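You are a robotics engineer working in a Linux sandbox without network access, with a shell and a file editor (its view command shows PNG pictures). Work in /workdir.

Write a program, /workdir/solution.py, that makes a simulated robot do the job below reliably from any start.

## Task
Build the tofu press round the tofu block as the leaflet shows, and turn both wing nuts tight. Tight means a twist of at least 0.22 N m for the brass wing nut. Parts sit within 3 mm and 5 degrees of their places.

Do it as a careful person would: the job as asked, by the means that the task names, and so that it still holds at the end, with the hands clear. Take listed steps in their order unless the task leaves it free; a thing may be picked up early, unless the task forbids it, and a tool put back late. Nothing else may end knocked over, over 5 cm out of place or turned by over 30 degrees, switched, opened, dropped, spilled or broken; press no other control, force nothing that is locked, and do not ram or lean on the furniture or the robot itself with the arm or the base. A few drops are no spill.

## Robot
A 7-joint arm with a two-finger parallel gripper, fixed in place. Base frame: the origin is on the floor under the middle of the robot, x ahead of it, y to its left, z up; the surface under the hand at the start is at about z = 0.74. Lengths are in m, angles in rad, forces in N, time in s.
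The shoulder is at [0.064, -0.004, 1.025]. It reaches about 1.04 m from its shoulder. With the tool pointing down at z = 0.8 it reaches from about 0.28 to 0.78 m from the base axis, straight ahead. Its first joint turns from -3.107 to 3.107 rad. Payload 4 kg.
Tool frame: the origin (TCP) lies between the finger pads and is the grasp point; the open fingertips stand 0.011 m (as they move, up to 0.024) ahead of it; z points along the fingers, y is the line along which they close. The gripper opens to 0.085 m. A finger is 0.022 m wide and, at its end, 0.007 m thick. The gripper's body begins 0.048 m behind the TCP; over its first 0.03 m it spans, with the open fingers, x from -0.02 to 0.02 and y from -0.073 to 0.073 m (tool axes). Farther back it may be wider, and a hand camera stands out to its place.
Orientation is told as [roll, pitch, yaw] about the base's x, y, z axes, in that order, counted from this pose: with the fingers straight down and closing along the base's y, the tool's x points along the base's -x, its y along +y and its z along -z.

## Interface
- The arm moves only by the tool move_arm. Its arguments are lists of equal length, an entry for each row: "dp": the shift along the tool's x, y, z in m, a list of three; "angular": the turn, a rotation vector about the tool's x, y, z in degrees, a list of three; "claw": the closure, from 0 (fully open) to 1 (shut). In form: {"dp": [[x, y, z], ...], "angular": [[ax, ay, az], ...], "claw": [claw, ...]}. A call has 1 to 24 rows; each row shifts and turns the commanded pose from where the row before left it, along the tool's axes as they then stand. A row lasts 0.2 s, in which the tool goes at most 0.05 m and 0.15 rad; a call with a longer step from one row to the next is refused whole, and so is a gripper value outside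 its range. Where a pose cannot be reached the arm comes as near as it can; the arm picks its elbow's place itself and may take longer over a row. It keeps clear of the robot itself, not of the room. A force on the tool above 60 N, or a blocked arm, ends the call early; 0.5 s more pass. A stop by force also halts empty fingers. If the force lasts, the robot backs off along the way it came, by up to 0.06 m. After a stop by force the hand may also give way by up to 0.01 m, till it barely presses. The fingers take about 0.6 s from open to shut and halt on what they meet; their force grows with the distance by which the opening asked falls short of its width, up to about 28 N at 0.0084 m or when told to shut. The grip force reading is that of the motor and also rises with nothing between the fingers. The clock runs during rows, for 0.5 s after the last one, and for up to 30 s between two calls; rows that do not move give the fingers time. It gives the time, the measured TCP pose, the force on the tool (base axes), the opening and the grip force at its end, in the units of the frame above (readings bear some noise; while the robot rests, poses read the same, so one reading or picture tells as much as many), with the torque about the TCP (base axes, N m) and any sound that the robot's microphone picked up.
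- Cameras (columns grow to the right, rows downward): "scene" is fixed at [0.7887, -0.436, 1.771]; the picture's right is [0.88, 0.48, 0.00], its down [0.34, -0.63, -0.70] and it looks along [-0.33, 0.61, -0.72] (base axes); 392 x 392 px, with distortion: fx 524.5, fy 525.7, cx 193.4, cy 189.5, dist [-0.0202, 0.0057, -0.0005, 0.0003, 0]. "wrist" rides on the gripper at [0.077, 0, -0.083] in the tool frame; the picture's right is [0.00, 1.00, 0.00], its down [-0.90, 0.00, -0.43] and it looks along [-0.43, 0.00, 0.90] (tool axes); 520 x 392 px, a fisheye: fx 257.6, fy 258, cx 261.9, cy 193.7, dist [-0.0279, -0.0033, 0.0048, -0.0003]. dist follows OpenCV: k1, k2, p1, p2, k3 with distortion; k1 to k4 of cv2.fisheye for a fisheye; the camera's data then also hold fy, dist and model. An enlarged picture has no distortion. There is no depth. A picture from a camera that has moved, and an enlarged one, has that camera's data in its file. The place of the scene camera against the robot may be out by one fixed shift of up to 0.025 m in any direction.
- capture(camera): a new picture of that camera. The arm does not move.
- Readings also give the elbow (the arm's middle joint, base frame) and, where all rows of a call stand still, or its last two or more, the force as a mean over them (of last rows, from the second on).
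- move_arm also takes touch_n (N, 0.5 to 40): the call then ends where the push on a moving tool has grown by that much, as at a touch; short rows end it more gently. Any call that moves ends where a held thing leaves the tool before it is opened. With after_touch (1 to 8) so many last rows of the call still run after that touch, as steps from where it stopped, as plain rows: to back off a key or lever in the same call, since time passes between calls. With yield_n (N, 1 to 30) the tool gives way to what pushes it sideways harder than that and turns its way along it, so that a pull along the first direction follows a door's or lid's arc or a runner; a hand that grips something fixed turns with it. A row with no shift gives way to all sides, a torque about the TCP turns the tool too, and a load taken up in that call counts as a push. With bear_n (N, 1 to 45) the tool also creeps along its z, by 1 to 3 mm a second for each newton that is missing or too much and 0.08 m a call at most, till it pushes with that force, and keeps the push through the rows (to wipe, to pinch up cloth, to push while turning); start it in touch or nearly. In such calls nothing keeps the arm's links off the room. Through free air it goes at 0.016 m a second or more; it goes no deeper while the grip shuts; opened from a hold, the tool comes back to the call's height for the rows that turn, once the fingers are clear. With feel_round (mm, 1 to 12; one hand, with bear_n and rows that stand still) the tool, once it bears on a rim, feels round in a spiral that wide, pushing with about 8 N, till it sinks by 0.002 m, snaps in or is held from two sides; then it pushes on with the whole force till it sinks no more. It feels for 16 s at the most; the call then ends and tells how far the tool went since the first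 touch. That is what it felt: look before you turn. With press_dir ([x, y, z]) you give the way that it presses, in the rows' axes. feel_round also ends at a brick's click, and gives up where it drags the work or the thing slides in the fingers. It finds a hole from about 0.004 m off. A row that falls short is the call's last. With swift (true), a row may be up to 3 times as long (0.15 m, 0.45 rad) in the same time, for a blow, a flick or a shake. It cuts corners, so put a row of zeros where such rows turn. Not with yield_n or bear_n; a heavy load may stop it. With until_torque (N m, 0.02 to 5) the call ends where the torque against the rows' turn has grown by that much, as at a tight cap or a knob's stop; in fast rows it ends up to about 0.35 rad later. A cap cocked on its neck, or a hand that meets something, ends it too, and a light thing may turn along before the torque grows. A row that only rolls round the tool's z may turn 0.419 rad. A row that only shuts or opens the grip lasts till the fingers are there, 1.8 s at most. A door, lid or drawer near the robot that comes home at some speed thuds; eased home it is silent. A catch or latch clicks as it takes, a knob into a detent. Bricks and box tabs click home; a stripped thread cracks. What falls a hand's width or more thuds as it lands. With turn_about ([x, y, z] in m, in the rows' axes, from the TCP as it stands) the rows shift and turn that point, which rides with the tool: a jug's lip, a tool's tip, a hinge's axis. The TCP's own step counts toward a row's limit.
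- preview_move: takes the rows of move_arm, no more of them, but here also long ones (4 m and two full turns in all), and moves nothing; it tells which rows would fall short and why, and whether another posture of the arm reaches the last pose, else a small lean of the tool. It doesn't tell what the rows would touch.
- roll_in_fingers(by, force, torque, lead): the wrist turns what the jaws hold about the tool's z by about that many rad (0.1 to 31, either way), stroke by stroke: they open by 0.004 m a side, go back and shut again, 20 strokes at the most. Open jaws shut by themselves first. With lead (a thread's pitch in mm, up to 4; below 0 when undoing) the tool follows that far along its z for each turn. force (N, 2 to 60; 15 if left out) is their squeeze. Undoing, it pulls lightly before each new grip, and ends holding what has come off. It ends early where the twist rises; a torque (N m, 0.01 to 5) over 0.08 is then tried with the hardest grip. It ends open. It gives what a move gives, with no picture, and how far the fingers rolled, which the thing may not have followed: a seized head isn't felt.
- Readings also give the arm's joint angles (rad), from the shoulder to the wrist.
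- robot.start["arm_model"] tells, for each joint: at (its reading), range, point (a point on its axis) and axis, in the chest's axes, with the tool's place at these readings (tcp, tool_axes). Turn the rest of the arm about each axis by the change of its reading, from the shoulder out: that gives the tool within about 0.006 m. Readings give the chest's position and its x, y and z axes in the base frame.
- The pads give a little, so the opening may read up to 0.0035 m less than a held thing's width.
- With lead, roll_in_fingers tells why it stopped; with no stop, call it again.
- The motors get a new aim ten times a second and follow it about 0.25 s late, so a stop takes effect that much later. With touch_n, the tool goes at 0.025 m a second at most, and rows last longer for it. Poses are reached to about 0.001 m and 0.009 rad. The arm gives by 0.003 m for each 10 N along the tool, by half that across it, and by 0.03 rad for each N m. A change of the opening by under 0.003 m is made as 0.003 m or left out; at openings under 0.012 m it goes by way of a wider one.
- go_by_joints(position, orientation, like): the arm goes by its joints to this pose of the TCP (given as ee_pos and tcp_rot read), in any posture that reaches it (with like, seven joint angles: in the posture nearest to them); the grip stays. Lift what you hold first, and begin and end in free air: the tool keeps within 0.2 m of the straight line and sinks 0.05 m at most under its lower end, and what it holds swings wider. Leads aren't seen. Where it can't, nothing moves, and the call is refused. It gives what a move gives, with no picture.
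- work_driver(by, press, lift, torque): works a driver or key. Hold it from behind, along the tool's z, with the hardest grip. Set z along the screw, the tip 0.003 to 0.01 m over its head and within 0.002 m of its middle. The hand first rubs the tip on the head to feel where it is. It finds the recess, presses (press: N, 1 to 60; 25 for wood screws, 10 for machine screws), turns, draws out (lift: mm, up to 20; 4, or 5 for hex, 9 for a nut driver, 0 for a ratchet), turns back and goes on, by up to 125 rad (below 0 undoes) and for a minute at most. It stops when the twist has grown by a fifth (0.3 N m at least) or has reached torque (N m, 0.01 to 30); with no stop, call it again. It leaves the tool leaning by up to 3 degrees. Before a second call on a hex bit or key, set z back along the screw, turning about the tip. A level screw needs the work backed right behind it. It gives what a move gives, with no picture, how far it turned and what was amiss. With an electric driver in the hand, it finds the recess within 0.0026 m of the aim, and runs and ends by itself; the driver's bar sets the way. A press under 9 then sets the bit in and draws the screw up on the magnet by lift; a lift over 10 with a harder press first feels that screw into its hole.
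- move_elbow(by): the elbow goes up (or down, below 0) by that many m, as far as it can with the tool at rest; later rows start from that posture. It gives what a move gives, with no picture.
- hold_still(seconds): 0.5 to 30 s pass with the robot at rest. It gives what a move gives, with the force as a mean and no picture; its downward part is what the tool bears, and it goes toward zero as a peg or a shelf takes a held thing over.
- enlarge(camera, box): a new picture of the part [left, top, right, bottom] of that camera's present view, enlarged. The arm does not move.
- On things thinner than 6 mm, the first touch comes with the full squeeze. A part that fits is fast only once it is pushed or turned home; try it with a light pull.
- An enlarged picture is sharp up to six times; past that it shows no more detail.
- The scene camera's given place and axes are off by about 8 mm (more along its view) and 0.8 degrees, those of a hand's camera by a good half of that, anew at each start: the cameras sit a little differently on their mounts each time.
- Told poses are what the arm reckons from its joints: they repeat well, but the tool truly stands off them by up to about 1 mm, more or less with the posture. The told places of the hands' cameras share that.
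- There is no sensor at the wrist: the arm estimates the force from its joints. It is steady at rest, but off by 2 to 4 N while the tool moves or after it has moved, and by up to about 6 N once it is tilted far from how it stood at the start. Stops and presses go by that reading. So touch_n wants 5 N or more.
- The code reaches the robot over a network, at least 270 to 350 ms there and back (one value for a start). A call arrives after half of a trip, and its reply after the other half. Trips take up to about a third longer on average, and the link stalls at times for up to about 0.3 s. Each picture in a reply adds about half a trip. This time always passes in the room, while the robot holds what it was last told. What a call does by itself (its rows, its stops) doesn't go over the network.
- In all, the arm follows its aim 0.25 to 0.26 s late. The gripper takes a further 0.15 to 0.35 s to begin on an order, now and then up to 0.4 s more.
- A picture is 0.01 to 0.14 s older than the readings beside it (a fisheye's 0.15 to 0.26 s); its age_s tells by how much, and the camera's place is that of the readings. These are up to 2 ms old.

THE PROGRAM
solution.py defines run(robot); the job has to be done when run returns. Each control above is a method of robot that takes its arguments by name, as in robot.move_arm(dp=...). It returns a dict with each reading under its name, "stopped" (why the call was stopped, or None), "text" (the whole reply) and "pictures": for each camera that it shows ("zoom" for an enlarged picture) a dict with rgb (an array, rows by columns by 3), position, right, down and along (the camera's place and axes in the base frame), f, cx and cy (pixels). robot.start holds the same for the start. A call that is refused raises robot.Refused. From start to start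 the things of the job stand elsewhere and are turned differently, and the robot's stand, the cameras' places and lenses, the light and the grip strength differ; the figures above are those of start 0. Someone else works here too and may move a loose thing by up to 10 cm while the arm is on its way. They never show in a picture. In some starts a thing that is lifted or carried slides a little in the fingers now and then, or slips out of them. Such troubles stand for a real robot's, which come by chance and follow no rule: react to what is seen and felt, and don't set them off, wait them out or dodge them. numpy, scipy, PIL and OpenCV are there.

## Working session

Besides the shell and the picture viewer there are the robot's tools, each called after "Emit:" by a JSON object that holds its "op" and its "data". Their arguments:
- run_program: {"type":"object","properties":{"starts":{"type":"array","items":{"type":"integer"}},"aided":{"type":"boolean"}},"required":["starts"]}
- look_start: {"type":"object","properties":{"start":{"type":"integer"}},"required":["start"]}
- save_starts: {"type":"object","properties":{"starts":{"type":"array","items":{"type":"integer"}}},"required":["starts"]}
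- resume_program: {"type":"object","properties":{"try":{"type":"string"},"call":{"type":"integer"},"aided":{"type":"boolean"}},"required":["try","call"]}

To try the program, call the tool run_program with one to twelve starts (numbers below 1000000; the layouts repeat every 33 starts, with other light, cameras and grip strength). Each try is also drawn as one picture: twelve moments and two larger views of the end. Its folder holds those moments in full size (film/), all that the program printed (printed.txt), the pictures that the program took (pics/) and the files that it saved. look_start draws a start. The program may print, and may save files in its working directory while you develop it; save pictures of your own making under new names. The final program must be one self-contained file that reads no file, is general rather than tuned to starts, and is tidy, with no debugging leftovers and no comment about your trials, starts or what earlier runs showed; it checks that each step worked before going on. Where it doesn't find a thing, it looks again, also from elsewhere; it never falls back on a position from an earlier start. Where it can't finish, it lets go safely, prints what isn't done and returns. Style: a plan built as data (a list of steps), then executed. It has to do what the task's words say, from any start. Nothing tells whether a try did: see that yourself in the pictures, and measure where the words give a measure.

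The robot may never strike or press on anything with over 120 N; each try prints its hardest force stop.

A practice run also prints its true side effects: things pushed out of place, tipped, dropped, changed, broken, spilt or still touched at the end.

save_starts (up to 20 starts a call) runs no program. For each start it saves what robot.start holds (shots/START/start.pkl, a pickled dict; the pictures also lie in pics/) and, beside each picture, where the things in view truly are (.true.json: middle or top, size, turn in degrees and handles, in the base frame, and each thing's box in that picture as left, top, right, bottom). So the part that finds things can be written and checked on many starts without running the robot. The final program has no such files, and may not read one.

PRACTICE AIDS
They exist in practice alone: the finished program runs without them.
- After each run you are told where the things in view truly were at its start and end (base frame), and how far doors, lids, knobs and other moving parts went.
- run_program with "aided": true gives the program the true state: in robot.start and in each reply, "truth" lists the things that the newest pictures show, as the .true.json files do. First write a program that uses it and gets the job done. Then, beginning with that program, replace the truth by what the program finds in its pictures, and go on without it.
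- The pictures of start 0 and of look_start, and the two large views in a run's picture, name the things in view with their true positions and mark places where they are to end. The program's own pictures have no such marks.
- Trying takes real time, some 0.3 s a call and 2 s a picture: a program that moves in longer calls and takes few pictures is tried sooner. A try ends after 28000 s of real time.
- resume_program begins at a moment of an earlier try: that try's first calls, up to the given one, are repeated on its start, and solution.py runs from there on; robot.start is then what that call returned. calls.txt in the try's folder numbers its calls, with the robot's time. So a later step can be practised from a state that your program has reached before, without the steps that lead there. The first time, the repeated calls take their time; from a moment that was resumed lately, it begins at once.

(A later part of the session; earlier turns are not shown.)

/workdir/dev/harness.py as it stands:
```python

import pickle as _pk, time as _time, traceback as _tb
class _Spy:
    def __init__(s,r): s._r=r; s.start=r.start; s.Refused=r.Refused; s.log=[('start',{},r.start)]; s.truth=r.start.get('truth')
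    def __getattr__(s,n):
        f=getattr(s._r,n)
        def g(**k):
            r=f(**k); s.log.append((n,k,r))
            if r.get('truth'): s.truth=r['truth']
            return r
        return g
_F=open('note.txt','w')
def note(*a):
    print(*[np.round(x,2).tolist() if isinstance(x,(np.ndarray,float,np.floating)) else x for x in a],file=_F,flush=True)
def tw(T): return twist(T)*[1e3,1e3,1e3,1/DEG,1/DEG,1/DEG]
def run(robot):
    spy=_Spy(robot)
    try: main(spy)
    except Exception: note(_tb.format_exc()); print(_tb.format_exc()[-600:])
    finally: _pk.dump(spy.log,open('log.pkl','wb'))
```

```bash
cd /workdir; ls; wc -l src/*.py dev/*.py; cat dev/build.sh; cat src/a_geom.py
```

```text
__pycache__
dev
out
pics
runs
shots
solution.py
src
start0
  273 src/a_geom.py
   98 src/a_kinds.py
  227 src/b_vision.py
  127 src/d_arm.py
   71 src/e_bench.py
  141 src/f_plan.py
   48 dev/aid.py
   55 dev/base.py
   29 dev/dbg.py
   20 dev/harness.py
   17 dev/m2.py
   69 dev/meas.py
   11 dev/mos.py
   11 dev/sheet.py
   24 dev/t1.py
   11 dev/t2.py
   71 dev/t3.py
   20 dev/t4.py
   38 dev/t5.py
    8 dev/t6.py
    8 dev/tab.py
   40 dev/x1.py
   11 dev/x2.py
   23 dev/x3.py
 1451 total
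#!/bin/bash
# usage: build.sh experiment.py  -> solution.py with harness
cd /workdir; cat src/*.py dev/harness.py "$@" > solution.py; python3 -m py_compile solution.py
"""Builds the tofu press as its leaflet shows and turns both wing nuts tight.

Parts are found by colour, then measured by fitting the edges of their shapes to the hand
camera's pictures. The job is the list PLAN at the end of this file; each step is checked.
"""
import functools
import itertools
from dataclasses import dataclass

import cv2
import numpy as np
from scipy import ndimage
from scipy.spatial import ConvexHull
from scipy.spatial.transform import Rotation

MM = 1e-3
DEG = np.pi / 180
TABLE_Z = 0.74
WIDEST = 0.0853


# ---------------------------------------------------------------- poses

def pose(shift=(0, 0, 0), turn=(0, 0, 0)):
    """A 4x4 pose from a shift and a rotation vector."""
    T = np.eye(4)
    T[:3, :3] = Rotation.from_rotvec(turn).as_matrix()
    T[:3, 3] = shift
    return T


def shift(x=0.0, y=0.0, z=0.0):
    return pose((x, y, z))


def turn(x=0.0, y=0.0, z=0.0):
    return pose(turn=(x, y, z))


def inv(T):
    out = np.eye(4)
    out[:3, :3] = T[:3, :3].T
    out[:3, 3] = -T[:3, :3].T @ T[:3, 3]
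    return out


def apply(T, points):
    return np.asarray(points, float) @ T[:3, :3].T + T[:3, 3]


def twist(T):
    """Shift and rotation vector of a pose, as six numbers."""
    return np.r_[T[:3, 3], Rotation.from_matrix(T[:3, :3]).as_rotvec()]


def norm(v):
    return np.linalg.norm(v, axis=-1)


def unit(v):
    return v / (norm(v)[..., None] + 1e-12)


def wrap(angle):
    return (angle + np.pi) % (2 * np.pi) - np.pi


def heading(T):
    return np.arctan2(T[1, 0], T[0, 0])


def on_table(x, y, yaw):
    return pose((x, y, TABLE_Z), (0, 0, yaw))


def lifted(T, height):
    return shift(z=height) @ T


SAME = np.eye(4)
DOWN = turn(y=np.pi)
HALF_TURN = turn(z=np.pi)


# ---------------------------------------------------------------- shapes

class Prism:
    """A convex outline drawn out along one axis; a round one shows no edges along its side."""

    def __init__(self, outline, low, high, axis=2, smooth=False):
        outline = np.array(outline, float) * MM
        across = np.eye(3)[[k for k in range(3) if k != axis]]
        along = np.eye(3)[axis]
        ring = outline @ across
        following = np.roll(ring, -1, axis=0)
        sides = unit(np.cross(following - ring, along))
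        sides *= np.sign(((ring - ring.mean(0)) * sides).sum(1))[:, None]
        low, high = along * low * MM, along * high * MM
        self.normals = np.vstack([sides, along, -along])
        self.offsets = np.r_[(sides * ring).sum(1), high @ along, -low @ along]
        self.corners = np.vstack([ring + low, ring + high])
        self.edges = []
        for i in range(len(ring)):
            self.edges += [(ring[i] + high, following[i] + high, sides[i], along, False),
                           (ring[i] + low, following[i] + low, sides[i], -along, False),
                           (ring[i] + low, ring[i] + high, sides[i], sides[i - 1], smooth)]

    def distance(self, points):
        """A lower bound of the distance from the surface, below zero inside."""
        return (points @ self.normals.T - self.offsets).max(-1)

    def hides(self, eye, points, grown=0.0):
        room = self.offsets + grown - self.normals @ eye
        rate = (points - eye) @ self.normals.T
        reach = room / np.where(abs(rate) < 1e-12, 1e-12, rate)
        enter = np.where(rate < 0, reach, 0).max(1)
        leave = np.where(rate >= 0, reach, 1).min(1)
        return np.maximum(enter, 0) < np.minimum(leave, 1)

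    def tops(self, T, spots, grown):
        """The height of its top over each spot when it stands at T; zero beside it."""
        normals = self.normals @ T[:3, :3].T
        room = self.offsets + grown + normals @ T[:3, 3] - spots @ normals[:, :2].T
        heights = room / np.where(abs(normals[:, 2]) < 1e-9, 1e-9, normals[:, 2])
        upward = normals[:, 2] > -1e-9
        top = heights[..., upward].min(-1)
        return np.where(top > heights[..., ~upward].max(-1), top, 0)

    def skin(self, spacing):
        """Points spread over its surface."""
        low, high = self.corners.min(0), self.corners.max(0)
        axes = [np.linspace(a, b, int((b - a) / spacing) + 2) for a, b in zip(low, high)]
        grid = np.stack(np.meshgrid(*axes), -1).reshape(-1, 3)
        edges = [np.linspace(a, b, int(norm(b - a) / spacing) + 2) for a, b, *_ in self.edges]
        return np.vstack([grid[abs(self.distance(grid) + 0.2 * spacing) < 0.21 * spacing]] + edges)


def box(x0, x1, y0, y1, z0, z1):
    return Prism([(x0, y0), (x1, y0), (x1, y1), (x0, y1)], z0, z1)


def circle(x, y, radius, count=32):
    angles = np.arange(count) * 2 * np.pi / count
    return np.c_[x + radius * np.cos(angles), y + radius * np.sin(angles)]


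def rod(x, radius, z0, z1):
    return Prism(circle(x, 0, radius), z0, z1, smooth=True)


class Shape:
    """A union of prisms, given in mm, with points sampled along its outer edges.

    The origin is in the middle of the underside. `holes` are (x, radius, z) of the rims of
    bores, and `bevel` is the radius by which the edges are rounded off.
    """

    def __init__(self, prisms, holes=(), spacing=3.0, bevel=0.5):
        self.prisms, self.spacing, self.bevel = prisms, spacing * MM, bevel * MM
        corners = np.vstack([p.corners for p in prisms])
        self.low, self.high = corners.min(0), corners.max(0)
        self.middle, self.size = (self.low + self.high) / 2, self.high - self.low
        self.corners = np.array(list(itertools.product(*zip(self.low, self.high))))
        rows = self._samples([edge for p in prisms for edge in p.edges])
        points, first, second = rows[:, :3], rows[:, 6:9], rows[:, 9:12]
        outer = np.ones(len(rows), bool)
        for probe in (first - second, second - first, first + second):
            outer &= self.distance(points + 0.1 * MM * unit(probe)) > 0
        rims = []
        for x, radius, z in holes:
            ring = np.c_[circle(x, 0, radius, 16), np.full(16, z)] * MM
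            face = np.array([0, 0, np.sign(z * MM - self.high[2] / 4)])
            rims += [(a, b, face, unit(ring.mean(0) - (a + b) / 2), False)
                     for a, b in zip(ring, np.roll(ring, -1, axis=0))]
        rows = np.vstack([rows[outer]] + ([self._samples(rims)] if rims else []))
        self.points, self.tangents, self.first, self.second = np.split(rows[:, :12], 4, axis=1)
        self.smooth, self.lengths = rows[:, 12] > 0, rows[:, 13]

    def _samples(self, edges):
        rows = []
        for a, b, first, second, smooth in edges:
            length = norm(b - a)
            count = max(1, round(length / self.spacing))
            for t in (np.arange(count) + 0.5) / count:
                rows.append(np.r_[a + t * (b - a), (b - a) / length, first, second, smooth, length / count])
        return np.array(rows)

    def distance(self, points):
        return np.min([p.distance(points) for p in self.prisms], axis=0)

    def hides(self, eye, points, grown=0.0):
        return np.any([p.hides(eye, points, grown) for p in self.prisms], axis=0)


def mirrored(make):
    return [make(-1), make(1)]


def notched_board(half, notch, solid, prongs):
    """A board with two notches 13 mm wide; `solid` and `prongs` are spans of height."""
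    return Shape([box(-half, half, -6, 6, *solid), box(6.5 - notch, notch - 6.5, -6, 6, *prongs)]
                 + mirrored(lambda s: box(s * (notch + 6.5), s * half, -6, 6, *prongs)))


BED_TOP, GROOVE_FLOOR, RECESS_FLOOR, SHOULDER, STUD_TOP, STUD_X = 22, 14, 20, 104, 130.5, 88
WING = [(8, 2.8), (15.7, 6.3), (23, 14.3), (23, 23), (15, 24), (8, 13)]

BED = Shape(
    [box(-105, 105, -62, 62, 0, GROOVE_FLOOR), box(-46.5, 46.5, -26.5, 26.5, GROOVE_FLOOR, RECESS_FLOOR)]
    + mirrored(lambda s: box(-105, 105, s * 42.5, s * 62, GROOVE_FLOOR, BED_TOP))
    + mirrored(lambda s: box(s * 72.5, s * 105, -42.5, 42.5, GROOVE_FLOOR, BED_TOP))
    + mirrored(lambda s: box(s * 46.5, s * 72.5, -29.5, 29.5, GROOVE_FLOOR, BED_TOP))
    + mirrored(lambda s: box(-46.5, 46.5, s * 26.5, s * 29.5, GROOVE_FLOOR, BED_TOP))
    + mirrored(lambda s: rod(s * STUD_X, 7.3, BED_TOP, SHOULDER))
    + mirrored(lambda s: rod(s * STUD_X, 4, SHOULDER, STUD_TOP - 0.6)), bevel=0.8)
DRAIN = Shape([box(-46, 46, -26, 26, 0, 12)]
              + [box(x - 5.2, x + 5.2, -26, 26, 12, 14) for x in np.linspace(-40.8, 40.8, 7)], bevel=0.8)
TOFU = Shape([box(-44, 44, -26, 26, 0, 40)], bevel=2.0)
LONG = notched_board(72, 54, (0, 38), (38, 68))
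SHORT = notched_board(54, 36, (30, 60), (0, 30))
LID = Shape([box(-46.5, 46.5, -28.5, 28.5, 0, 8), box(-61, 61, -11, 11, 8, 30)])
BAR = Shape([box(-104, 104, -14, 14, 0, 14)], holes=[(s * STUD_X, 4.5, z) for s in (-1, 1) for z in (0, 14)])
NUT = Shape([rod(0, 9, 0, 12.5)] + mirrored(lambda s: Prism([(s * x, z) for x, z in WING], -2.5, 2.5, axis=1)),
            holes=[(0, 4.3, 0), (0, 4.3, 12.5)], spacing=1.5)
DISH = Shape([box(-75, 75, -55, 55, 0, 11)])
RACK = Shape([box(-65, 65, -94, 94, 0, 6)]
             + [box(-65, 65, y + s * 6.5, y + s * 13, 6, 18) for y in (-75, -25, 25, 75) for s in (-1, 1)])
LEAFLET = Shape([Prism([(-97, 0), (97, 0), (97, 265)], -210, 210, axis=0)], spacing=8.0)


def fingertip(opening):
    """How far the fingertips stand ahead of the TCP."""
    return np.sqrt(0.0571 ** 2 - (opening / 2 - 0.005) ** 2) * 0.94 - 0.0294


class Hand:
    """The fingers, their links, the gripper's body and its cameras, in the tool frame."""

    def __init__(self, opening):
        y, z = opening / 2 / MM, fingertip(opening) / MM
        pad = [(y, z), (y + 7.5, z), (y + 13, z - 14), (y + 14, z - 44), (y, z - 38)]
        link = [(y + 1, z - 38), (y + 28, z - 43), (y + 34, z - 51), (57 + y / 3, -66), (57, -90), (6, -90)]
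        self.fingers = (mirrored(lambda s: Prism([(s * a, b) for a, b in pad], -11, 11, axis=0))
                        + mirrored(lambda s: Prism([(s * a, b) for a, b in link], -16, 16, axis=0))
                        + [box(-22, 22, -40, 40, -110, -47)])
        self.prisms = self.fingers + [box(56, 104, -20, 20, -119, -74), box(26, 95, -53, 53, -180, -125),
                                      box(-66, -31, -22, 22, -139, -76), box(-44, 44, -44, 44, -330, -100)]
        self.corners = np.vstack([p.corners for p in self.prisms])
        points = np.vstack([p.skin(10 * MM) for p in self.prisms])
        self.points = points[self.distance(points) > -3 * MM]

    def distance(self, points):
        return np.min([p.distance(points) for p in self.prisms], axis=0)


@functools.lru_cache(maxsize=None)
def hand_of_width(millimetres):
    return Hand(millimetres * MM)


def hand(opening):
    return hand_of_width(round(min(opening, WIDEST) / MM))


@dataclass(eq=False)
class Thing:
    """Something with a known shape; while it is held, its pose is in the tool frame."""
    name: str
    shape: Shape
    pose: np.ndarray = None
    held: bool = False
    placed: bool = False
    kind: "Kind" = None
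```

```bash
cd /workdir; cat src/a_kinds.py src/b_vision.py
```

```text
# ---------------------------------------------------------------- the parts and how they can be held

@dataclass(frozen=True, eq=False)
class Grip:
    """The tool's pose on a part, the part's width there, and how ill that grip suits it."""
    tool: np.ndarray
    width: float
    cost: float = 0.0

    def askew(self, angle):
        """The tool's pose if it is tipped sideways about the pads, so that the part must tip to meet them."""
        pads = shift(z=fingertip(self.width) - 5 * MM)
        return self.tool @ pads @ turn(x=angle) @ inv(pads)


def grips_from_above(width, tips, offset=0, lean=0, axes=SAME, cost=0.0):
    """Both grips with the fingertips `tips` mm over the underside, moved and leant towards the camera."""
    return [Grip(side @ axes @ shift(-offset * MM, 0, tips * MM) @ turn(y=-lean * DEG) @ DOWN
                 @ shift(z=-fingertip(width * MM)), width * MM, cost) for side in (SAME, HALF_TURN)]


def grips_all_round(low, high, axis, centre):
    """Grips on two opposite faces of a box (mm), from every side, that have enough of the pads on them."""
    low, high, centre = np.array(low) * MM, np.array(high) * MM, np.array(centre) * MM
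    width, flat = (high - low)[axis], [k for k in range(3) if k != axis]
    axes = (turn(z=np.pi / 2), SAME, turn(x=np.pi / 2))[axis]
    pad = np.array(list(itertools.product(np.arange(-10, 11), [0], np.arange(-35, 0)))) * MM + [0, 0, 0.5 * MM]
    needed = min(150, 0.8 * np.prod((high - low)[flat]) / MM ** 2)
    grips = []
    for angle, side in itertools.product(np.arange(0, 360, 10) * DEG, (SAME, HALF_TURN)):
        frame = pose((low + high) / 2) @ axes @ turn(y=angle) @ side
        reach = (high - low)[flat] @ abs(frame[flat, 2]) / 2
        for depth, aside in itertools.product((8, 11, 15, 20, 27, 36), (-6, 0, 6)):
            tips = frame @ shift(aside * MM, 0, depth * MM - reach)
            points = apply(tips, pad)[:, flat]
            touching = points[((points > low[flat]) & (points < high[flat])).all(1)]
            if len(touching) >= needed:
                cost = 2 * needed / len(touching) + norm(touching.mean(0) - centre[flat]) / (25 * MM)
                grips.append(Grip(tips @ shift(z=-fingertip(width)), width, cost))
    return grips


class GripSet:
    def __init__(self, grips):
        self.all = grips
        self.tools, self.costs = np.array([g.tool for g in grips]), np.array([g.cost for g in grips])
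        self.corners = np.array([hand(g.width).corners for g in grips])


@dataclass(frozen=True, eq=False)
class Kind:
    """A sort of thing: `grips` serve to fit it, `pinches` (boxes and axes) to move or turn it over."""
    name: str
    shape: Shape
    count: int = 1
    grips: tuple = ()
    pinches: tuple = ()
    rests: tuple = (SAME,)
    squeeze: float = np.inf

    def fitting(self):
        return GripSet(self.grips)

    def handling(self):
        grips = [g for pinch in self.pinches for g in grips_all_round(*pinch, self.shape.middle / MM)]
        return GripSet(self.grips + [g for g in grips if hand(g.width + 3 * MM).distance(
            apply(inv(g.tool), self.shape.points)).min() > 0])

    def resting(self, rest, x, y, yaw):
        """The pose with its middle over x, y, lying on the table in that way."""
        T = turn(z=yaw) @ rest @ pose(-self.shape.middle)
        return shift(x, y, TABLE_Z - apply(T, self.shape.points)[:, 2].min()) @ T


ON_FACE, ON_END, OVER = turn(x=np.pi / 2), turn(y=np.pi / 2), turn(x=np.pi)
QUARTER_TURN = turn(z=np.pi / 2)

PRESS_BED = Kind("press bed", BED)
DRAIN_BOARD = Kind("drain board", DRAIN, grips=grips_from_above(52, 6, 8, -12),
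                   pinches=[((-46, -26, 0), (46, 26, 14), 1)], rests=(SAME, ON_END, OVER))
TOFU_BLOCK = Kind("tofu", TOFU, grips=grips_from_above(52, 7), squeeze=5 * MM,
                  pinches=[((-44, -26, 0), (44, 26, 40), 1)])
LONG_BOARD = Kind("long board", LONG, 2, grips_from_above(12, 61, 9),
                  [((-47, -6, 0), (47, 6, 68), 1), ((-47, -6, 0), (47, 6, 68), 2)],
                  (SAME, ON_END, ON_FACE, OVER))
SHORT_BOARD = Kind("short board", SHORT, 2, grips_from_above(12, 53.5, 15, 12),
                   [((-54, -6, 30), (54, 6, 60), 1), ((-29, -6, 0), (29, 6, 60), 2)],
                   (SAME, ON_END, ON_FACE, OVER))
PRESS_LID = Kind("lid", LID, grips=grips_from_above(22, 12),
                 pinches=[((-61, -11, 8), (61, 11, 30), 1), ((-46, -28.5, 0), (46, 28.5, 8), 1)])
CROSS_BAR = Kind("cross bar", BAR, grips=grips_from_above(28, 3),
                 pinches=[((-104, -14, 0), (104, 14, 14), 1)])
WING_NUT = Kind("wing nut", NUT, 2, grips_from_above(46, 9, axes=QUARTER_TURN),
                [((-23, -2.5, 14.3), (23, 2.5, 23), 0)], (SAME, ON_FACE, OVER))


# ---------------------------------------------------------------- pictures and edge fitting

class Camera:
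    """The hand camera: its lens, where it is said to sit, and the error found in that."""

    def __init__(self, picture, tool):
        self.lens = picture
        self.mount = inv(tool) @ told_pose(picture)
        self.error = np.eye(4)

    def at(self, tool):
        return tool @ self.mount @ self.error


def told_pose(picture):
    T = np.eye(4)
    axes = np.array([picture["right"], picture["down"], picture["along"]], float).T
    T[:3, :3] = Rotation.from_matrix(axes).as_matrix()
    T[:3, 3] = picture["position"]
    return T


def to_pixels(lens, points):
    """Pixels of points given in the camera's frame."""
    x, y, z = np.moveaxis(points, -1, 0)
    if lens.get("model") == "fisheye":
        radius = np.hypot(x, y) + 1e-12
        angle = np.minimum(np.arctan2(radius, z), 1.5)
        scale = angle * np.polyval(np.r_[lens["dist"][::-1], 1], angle ** 2) / radius
    else:
        scale = 1 / np.maximum(z, 1e-4)
    return np.stack([lens["f"] * x * scale + lens["cx"], lens.get("fy", lens["f"]) * y * scale + lens["cy"]], -1)


def in_picture(lens, pixels, margin):
    height, width = lens["rgb"].shape[:2]
    inside = ((pixels >= margin) & (pixels <= np.array([width, height]) - 1 - margin)).all(-1)
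    if lens.get("model") == "fisheye":
        inside &= norm(pixels - [lens["cx"], lens["cy"]]) < 0.5 * width - margin
    return inside


class View:
    """One picture of the hand camera, with the pose and the opening of the hand."""

    def __init__(self, picture, camera, opening):
        self.lens, self.camera = picture, camera
        self.tool = told_pose(picture) @ inv(camera.mount)
        self.hand = hand(opening).fingers
        self.rgb = cv2.GaussianBlur(picture["rgb"].astype(np.float32), (0, 0), 0.6)
        self.tone = 40 * np.log(self.rgb + 40)

    @property
    def eye(self):
        return self.camera.at(self.tool)

    def world(self, thing):
        return self.tool @ thing.pose if thing.held else thing.pose

    def pixels(self, points):
        return to_pixels(self.lens, apply(inv(self.eye), points))

    def sample(self, image, pixels):
        flat = pixels.reshape(len(pixels), -1, 2).astype(np.float32)
        values = cv2.remap(image, flat[..., 0], flat[..., 1], cv2.INTER_LINEAR, borderMode=cv2.BORDER_REPLICATE)
        return values.reshape(pixels.shape[:-1] + image.shape[2:])

    def sees(self, points, things=(), margin=4):
        """Which points are in the picture and hidden neither by the hand nor by the things."""
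        eye = self.eye[:3, 3]
        seen = in_picture(self.lens, self.pixels(points), margin)
        solids = [(self.tool, prism, 1.5 * MM) for prism in self.hand]
        solids += [(self.world(t), t.shape, 0.0) for t in things if t.pose is not None]
        for T, solid, grown in solids:
            back = inv(T)
            seen[seen] = ~solid.hides(apply(back, eye), apply(back, points[seen]), grown)
        return seen


class Edges:
    """The visible edge points of a thing in a view, and the contrast across each of them."""
    STEP = 0.5

    def __init__(self, view, thing, things, reach):
        shape, T, eye = thing.shape, view.world(thing), view.eye
        sight = unit(apply(inv(T), eye[:3, 3]) - shape.points)
        a, b = (shape.first * sight).sum(1), (shape.second * sight).sum(1)
        outline = a * b < 0
        corner = unit(shape.first + shape.second)
        grazing = unit(np.cross(shape.tangents, sight))
        grazing *= np.sign((grazing * corner).sum(1))[:, None]
        bevel = np.where(shape.smooth, 0, shape.bevel)[:, None]
        local = shape.points + bevel * (np.where(outline[:, None], grazing, corner) - np.sqrt(2) * corner)
        keep = np.where(shape.smooth, outline, np.maximum(a, b) > 0.02)
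        keep &= abs((shape.tangents * sight).sum(1)) < 0.97
        keep[keep] = view.sees(apply(T, shape.points[keep] + 0.15 * MM * corner[keep]), things)
        self.view, self.thing, self.count = view, thing, int(keep.sum())
        if not self.count:
            return
        self.keep = keep
        local, self.outline, self.lengths = local[keep], outline[keep], shape.lengths[keep]
        points = apply(T, local)
        self.at = view.pixels(points)
        slope = np.stack([(view.pixels(points + 1e-5 * axis) - self.at) / 1e-5 for axis in np.eye(3)], -1)
        along = unit(np.einsum("nij,nj->ni", slope, shape.tangents[keep] @ T[:3, :3].T))
        self.across = np.c_[-along[:, 1], along[:, 0]]
        push = np.einsum("ni,nij->nj", self.across, slope)
        self.scale = norm(push)
        own, seen = push @ T[:3, :3], push @ eye[:3, :3]
        self.by_thing = np.c_[own, np.cross(local - shape.middle, own)]
        self.by_camera = -np.c_[seen, np.cross(apply(inv(eye), points), seen)]
        span = int(np.clip(reach * np.median(self.scale), 3, 70) / self.STEP)
        self.offsets = np.arange(-span, span + 1) * self.STEP
        steps = np.arange(-span - 2, span + 3) * self.STEP
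        width = np.clip(self.lengths * self.scale / 2, 1, 5)[:, None, None, None]
        grid = (self.at[:, None, None] + steps[None, :, None, None] * self.across[:, None, None]
                + np.linspace(-1, 1, 5)[None, None, :, None] * width * along[:, None, None])
        profile = view.sample(view.tone, grid).mean(2)
        self.contrast = norm(profile[:, 4:] - profile[:, :-4])

    def peaks(self, reach):
        """For each point the offset in pixels of the likeliest edge nearby, and its contrast."""
        c = self.contrast
        near = np.exp(-0.5 * (self.offsets[1:-1] / np.maximum(reach * self.scale, 1.5)[:, None] / 0.6) ** 2)
        crest = (c[:, 1:-1] >= c[:, :-2]) & (c[:, 1:-1] > c[:, 2:])
        rows, best = np.arange(len(c)), np.argmax(crest * np.sqrt(c[:, 1:-1]) * near, axis=1) + 1
        left, top, right = c[rows, best - 1], c[rows, best], c[rows, best + 1]
        fine = np.clip(0.5 * (left - right) / np.minimum(left - 2 * top + right, -1e-6), -0.5, 0.5)
        return self.offsets[best] + fine * self.STEP, top * crest[rows, best - 1]

    def support(self, moves):
        """How much contrast lies under the edges after each of these small moves of the thing."""
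        strength = self.contrast / (self.contrast + 6)
        strength = (strength - strength.mean(1, keepdims=True)) * self.lengths[:, None]
        index = np.rint((moves @ self.by_thing.T - self.offsets[0]) / self.STEP).astype(int)
        return strength[np.arange(self.count), np.clip(index, 0, len(self.offsets) - 1)].sum(1)


def nudge(thing, move):
    """Moves a thing by a small twist about its middle, in its own axes."""
    middle = pose(thing.shape.middle)
    thing.pose = thing.pose @ middle @ pose(move[:3], move[3:]) @ inv(middle)


def visible_edges(views, thing, things, reach):
    edges = [Edges(view, thing, things, reach) for view in views]
    return [e for e in edges if e.count]


def sweep(views, thing, things, directions):
    """Tries a grid of moves along the given twists (each at full range) and takes the best."""
    directions = np.array(directions, float)
    reach = norm(directions[:, :3]).max() + norm(directions[:, 3:]).max() * norm(thing.shape.size) / 3
    edges = visible_edges(views, thing, things, 1.3 * reach)
    if not edges:
        return
    steps = np.linspace(-1, 1, 17)
    moves = np.array(list(itertools.product(steps, repeat=len(directions)))) @ directions
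    for e in edges:
        blur = reach / 16 * np.median(e.scale) / e.STEP
        e.contrast = ndimage.maximum_filter1d(e.contrast, 2 * int(blur / 2) + 1, axis=1)
    nudge(thing, moves[np.argmax(sum(e.support(moves) for e in edges))])


def fit(views, free, things, camera_sigma=None, reaches=(2, 1.2, 0.8, 0.6, 0.5)):
    """Refines poses so that the things' edges lie on those in the pictures.

    `free` maps each thing to how far it may be off, as six sigmas in its own axes. With
    `camera_sigma` the camera's error is refined too. Returns, for each thing, the share of its
    visible outline that was found and the length of that outline.
    """
    sigmas = np.concatenate(list(free.values()) + ([camera_sigma] if camera_sigma is not None else []))
    moved = np.zeros(len(sigmas))
    for reach in np.array(reaches) * MM:
        rows, misses, weights, noises, found = [], [], [], [], {}
        for k, thing in enumerate(free):
            hit = total = 0.0
            for e in visible_edges(views, thing, things, 1.5 * reach):
                miss, contrast = e.peaks(reach)
                noise = np.hypot(0.3, 0.12 * MM * e.scale)
                row = np.zeros((e.count, len(sigmas)))
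                row[:, 6 * k:6 * k + 6] = e.by_thing
                if camera_sigma is not None:
                    row[:, -6:] = e.by_camera
                trust = contrast ** 2 / (contrast ** 2 + 16) * np.where(e.outline, 1, 0.5)
                rows.append(row)
                misses.append(miss)
                weights.append(trust * e.lengths / (15 * MM) / noise ** 2)
                noises.append(np.maximum(1.5 * noise, 0.3 * reach * e.scale))
                hit += e.lengths[e.outline & (contrast > 2) & (abs(miss) < 3 * noise)].sum()
                total += e.lengths[e.outline].sum()
            found[thing] = (hit / max(total, 1e-9), total)
        if not rows:
            break
        rows, misses, weights, noises = map(np.concatenate, (rows, misses, weights, noises))
        step = np.zeros(len(sigmas))
        for _ in range(8):
            w = weights / (1 + ((misses - rows @ step) / noises) ** 2) ** 2
            step = np.linalg.solve(rows.T @ (rows * w[:, None]) + np.diag(sigmas ** -2.0),
                                   rows.T @ (w * misses) - moved / sigmas ** 2)
        moved += step
        for k, thing in enumerate(free):
            nudge(thing, step[6 * k:6 * k + 6])
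        if camera_sigma is not None:
            views[0].camera.error = views[0].camera.error @ pose(step[-6:-3], step[-3:])
    return found


def sigmas(x, y, z, roll, pitch, yaw):
    """Six uncertainties, given in mm and degrees."""
    return np.r_[np.array([x, y, z]) * MM, np.array([roll, pitch, yaw]) * DEG]


def in_own_axes(thing, sigma):
    """Uncertainties given in level axes, sorted into those of a thing that may lie on its side."""
    up = int(np.argmax(abs(thing.pose[2, :3])))
    order = np.roll(np.arange(3), up - 2)
    return np.r_[sigma[:3][order], sigma[3:][order]]


def level_moves(thing, distance, angle):
    """Twists in a thing's own axes that slide and turn it on the table."""
    x, y, z = thing.pose[:3, :3]
    zero = np.zeros(3)
    return [np.r_[x * distance, zero], np.r_[y * distance, zero], np.r_[zero, z * angle]]
```

```bash
cd /workdir; cat src/d_arm.py src/e_bench.py
```

```text
# ---------------------------------------------------------------- the arm

class Trouble(Exception):
    """Something did not go as it should; the step may be tried again."""


class Kinematics:
    """The arm with its elbow up, as two links and a ball wrist."""

    def __init__(self, start):
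        model = start["arm_model"]
        points, axes = np.array(model["point"]), np.array(model["axis"])
        self.limits = np.array(model["range"])
        self.shoulder = np.array(start["chest position"]) + [*points[0, :2], points[1, 2]]
        self.upper = abs((points[3] - points[1]) @ axes[2])
        self.fore = abs((points[5] - points[3]) @ axes[4])
        self.hand = abs((np.array(model["tcp"]) - points[5]) @ axes[6])
        self.near, self.far = self.span(self.limits[3, 1] - 0.06), self.span(0.25)

    def span(self, elbow):
        return np.sqrt(self.upper ** 2 + self.fore ** 2 + 2 * self.upper * self.fore * np.cos(elbow))

    def wrist(self, tool):
        return tool[..., :3, 3] - self.hand * tool[..., :3, 2] - self.shoulder

    def joints(self, tool):
        """The joint angles for one tool pose or many; they are NaN where it is out of reach."""
        wrist = self.wrist(tool)
        span = np.clip(norm(wrist), self.near, self.far)
        elbow = np.arccos((span ** 2 - self.upper ** 2 - self.fore ** 2) / (2 * self.upper * self.fore))
        swing = np.arctan2(wrist[..., 1], wrist[..., 0])
        lean = np.arctan2(norm(wrist[..., :2]), wrist[..., 2]) - np.arcsin(self.fore * np.sin(elbow) / span)
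        side = np.stack([-np.sin(swing), np.cos(swing), 0 * swing], -1)
        along = np.stack([np.sin(lean + elbow) * np.cos(swing), np.sin(lean + elbow) * np.sin(swing),
                          np.cos(lean + elbow)], -1)
        R = np.stack([np.cross(side, along), side, along], -2) @ tool[..., :3, :3]
        way = np.where(R[..., 0, 2] > -0.18 * abs(R[..., 1, 2]), 1, -1)
        q = np.stack([swing, lean, 0 * swing, elbow, -np.arctan2(way * R[..., 1, 2], way * R[..., 0, 2]),
                      way * np.arccos(np.clip(R[..., 2, 2], -1, 1)),
                      np.arctan2(way * R[..., 2, 1], way * R[..., 2, 0])], -1)
        free = ((q > self.limits[:, 0] + 0.05) & (q < self.limits[:, 1] - 0.05)).all(-1)
        free &= (abs(norm(wrist) - span) < 1e-6) & (abs(q[..., 6]) < self.limits[6, 1] - 0.15)
        return np.where(free[..., None], q, np.nan)

    def reaches(self, tool):
        return np.isfinite(self.joints(tool)[..., 0])

    def tool(self, q):
        elbow = pose(self.shoulder) @ turn(z=q[0]) @ turn(y=q[1]) @ shift(z=self.upper) @ turn(y=q[3])
        return (elbow @ shift(z=self.fore) @ turn(z=-q[4]) @ turn(y=q[5]) @ turn(z=np.pi - q[6])
                @ shift(z=self.hand))

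    def within_reach(self, tool, radius=np.inf):
        """The pose, moved level towards or away from the shoulder as far as the arm needs."""
        wrist = self.wrist(tool)
        out = norm(wrist[..., :2])
        least, most = (np.sqrt(np.maximum(span ** 2 - wrist[..., 2] ** 2, 0.03)) for span in (self.near, self.far))
        moved = tool.copy()
        moved[..., :2, 3] += unit(wrist[..., :2]) * (np.clip(np.minimum(out, radius), least, most) - out)[..., None]
        return moved


def between(a, b, count):
    """Poses on the straight way from a to b, without a itself."""
    move = twist(inv(a) @ b)
    return [a @ pose(move[:3] * t, move[3:] * t) for t in np.arange(1, count + 1) / count]


def row_count(a, b, step, angle):
    move = twist(inv(a) @ b)
    return max(1, int(np.ceil(max(norm(move[:3]) / step, norm(move[3:]) / angle))))


class Arm:
    """Moves and readings. The robot rounds rows to 1 mm and half a degree, so they are sent so."""
    GRAIN = np.r_[np.full(3, MM), np.full(3, 0.5 * DEG)]
    STILL = np.zeros(6)

    def __init__(self, robot):
        self.robot, self.kin, self.claw = robot, Kinematics(robot.start), 0.0
        self.read(robot.start)
        self.aim = self.tool

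    def read(self, reply):
        self.tool = pose(reply["ee_pos"], Rotation.from_euler("xyz", reply["tcp_rot"]).as_rotvec()) @ DOWN
        self.opening, self.angles = reply["opening"], np.array(reply["joint angles"])
        self.force = np.array(reply.get("mean force", reply["wrist_force"]))
        self.torque = np.array(reply["wrist_torque"])
        self.stopped, self.text = reply["stopped"], reply["text"]

    def send(self, rows, **options):
        """Runs rows given as twists; False if they were stopped early."""
        for part in np.array_split(np.array(rows), -(-len(rows) // 24)):
            self.read(self.robot.move_arm(dp=part[:, :3].tolist(), angular=(part[:, 3:] / DEG).tolist(),
                                          claw=[self.claw] * len(part), **options))
            if self.stopped:
                self.aim = self.tool
                return False
            for row in part:
                self.aim = self.aim @ pose(row[:3], row[3:])
        return True

    def follow(self, poses, step=0.03, angle=7 * DEG, **options):
        way = [self.aim]
        for goal in poses:
            way += between(way[-1], goal, row_count(way[-1], goal, step, angle))
        return self.send([twist(inv(a) @ b) for a, b in zip(way, way[1:])] + [self.STILL] * 2, **options)

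    def rest(self, seconds=0.5):
        self.read(self.robot.hold_still(seconds=seconds))

    def grip(self, opening):
        self.claw = float(np.clip(1 - opening / WIDEST, 0, 1))
        self.send([self.STILL])

    def take_posture(self, goal):
        """Goes to a pose in free air by the joints, ending with the elbow up."""
        try:
            self.read(self.robot.go_by_joints(
                position=goal[:3, 3].tolist(), like=self.kin.joints(goal).tolist(),
                orientation=Rotation.from_matrix((goal @ DOWN)[:3, :3]).as_euler("xyz").tolist()))
        except self.robot.Refused:
            return False
        self.aim = self.tool if self.stopped else goal
        return True


# ---------------------------------------------------------------- looking and moving among the things

CLEAR_Z = TABLE_Z + 0.155
LOOSE = sigmas(5, 5, 0.2, 0.1, 0.1, 5)
IN_HAND = sigmas(3, 0.3, 3, 0.4, 5, 0.3)


class Bench:
    """The robot at its table, and what it knows of the things there."""

    def __init__(self, robot):
        self.robot, self.arm = robot, Arm(robot)
        self.kin = self.arm.kin
        self.camera = Camera(robot.start["pictures"]["wrist"], self.arm.tool)
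        self.things, self.load, self.rim, self.barred = [], None, None, set()

    def where(self, thing, tool=None):
        return (self.arm.tool if tool is None else tool) @ thing.pose if thing.held else thing.pose

    def outline(self, *things):
        return np.vstack([apply(self.where(t), t.shape.points) for t in things])

    def wide_view(self):
        return View(self.robot.capture(camera="wrist")["pictures"]["wrist"], self.camera, self.arm.opening)

    def close_views(self, points, margin=8, most=3):
        """Enlarged pictures that together hold these points."""
        lens = self.camera.lens
        size = np.array(lens["rgb"].shape[1::-1])
        pixels = np.clip(to_pixels(lens, apply(inv(self.camera.at(self.arm.tool)), points)), 0, size)
        low, high = pixels.min(0) - margin, pixels.max(0) + margin
        count = int(np.clip(np.ceil((high - low).max() / max((high - low).min(), 150) - 0.15), 1, most))
        half = np.clip(max((high - low).min(), (high - low).max() / count) / 2, 44, 130)
        slack = np.maximum((high - low) / 2 - half, 0) * (count > 1)
        views = []
        for t in np.linspace(-1, 1, count):
            middle = np.clip((low + high) / 2 + t * slack, half, size - half)
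            reply = self.robot.enlarge(camera="wrist", box=[int(v) for v in np.r_[middle - half, middle + half]])
            views.append(View(reply["pictures"]["zoom"], self.camera, self.arm.opening))
        return views

    def lowest(self, tool):
        points = [hand(self.arm.opening).corners]
        if self.load:
            points.append(apply(self.load.pose, self.load.shape.corners))
        return apply(tool, np.vstack(points))[:, 2].min()

    def aloft(self, tool, radius=np.inf):
        return self.kin.within_reach(lifted(tool, max(0, CLEAR_Z - self.lowest(tool))), radius)

    def move(self, *poses, **options):
        if not self.arm.follow(poses, **options):
            raise Trouble("the arm was stopped: " + self.arm.stopped)

    def travel(self, goal):
        """Rises above everything, swings round by the joints and comes down to the goal."""
        start, end = self.aloft(self.arm.tool), self.aloft(goal)
        first, last = self.kin.joints(start), self.kin.joints(end)
        if not self.kin.reaches(end):
            raise Trouble("a pose is out of reach")
        way = [start]
        if self.kin.reaches(start):
            count = int(np.ceil(max(abs(last - first).max() / 0.12, norm(end[:3, 3] - start[:3, 3]) / 0.03)))
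            way += [self.aloft(self.kin.tool(first + (last - first) * t), 0.58 + 0.2 * abs(2 * t - 1) ** 3)
                    for t in np.arange(1, count) / count] + [end]
        self.move(*way, step=0.04)
        if abs(self.arm.angles - last).max() > 0.3 and not self.arm.take_posture(end):
            self.move(end)
        self.move(self.kin.within_reach(goal))
```

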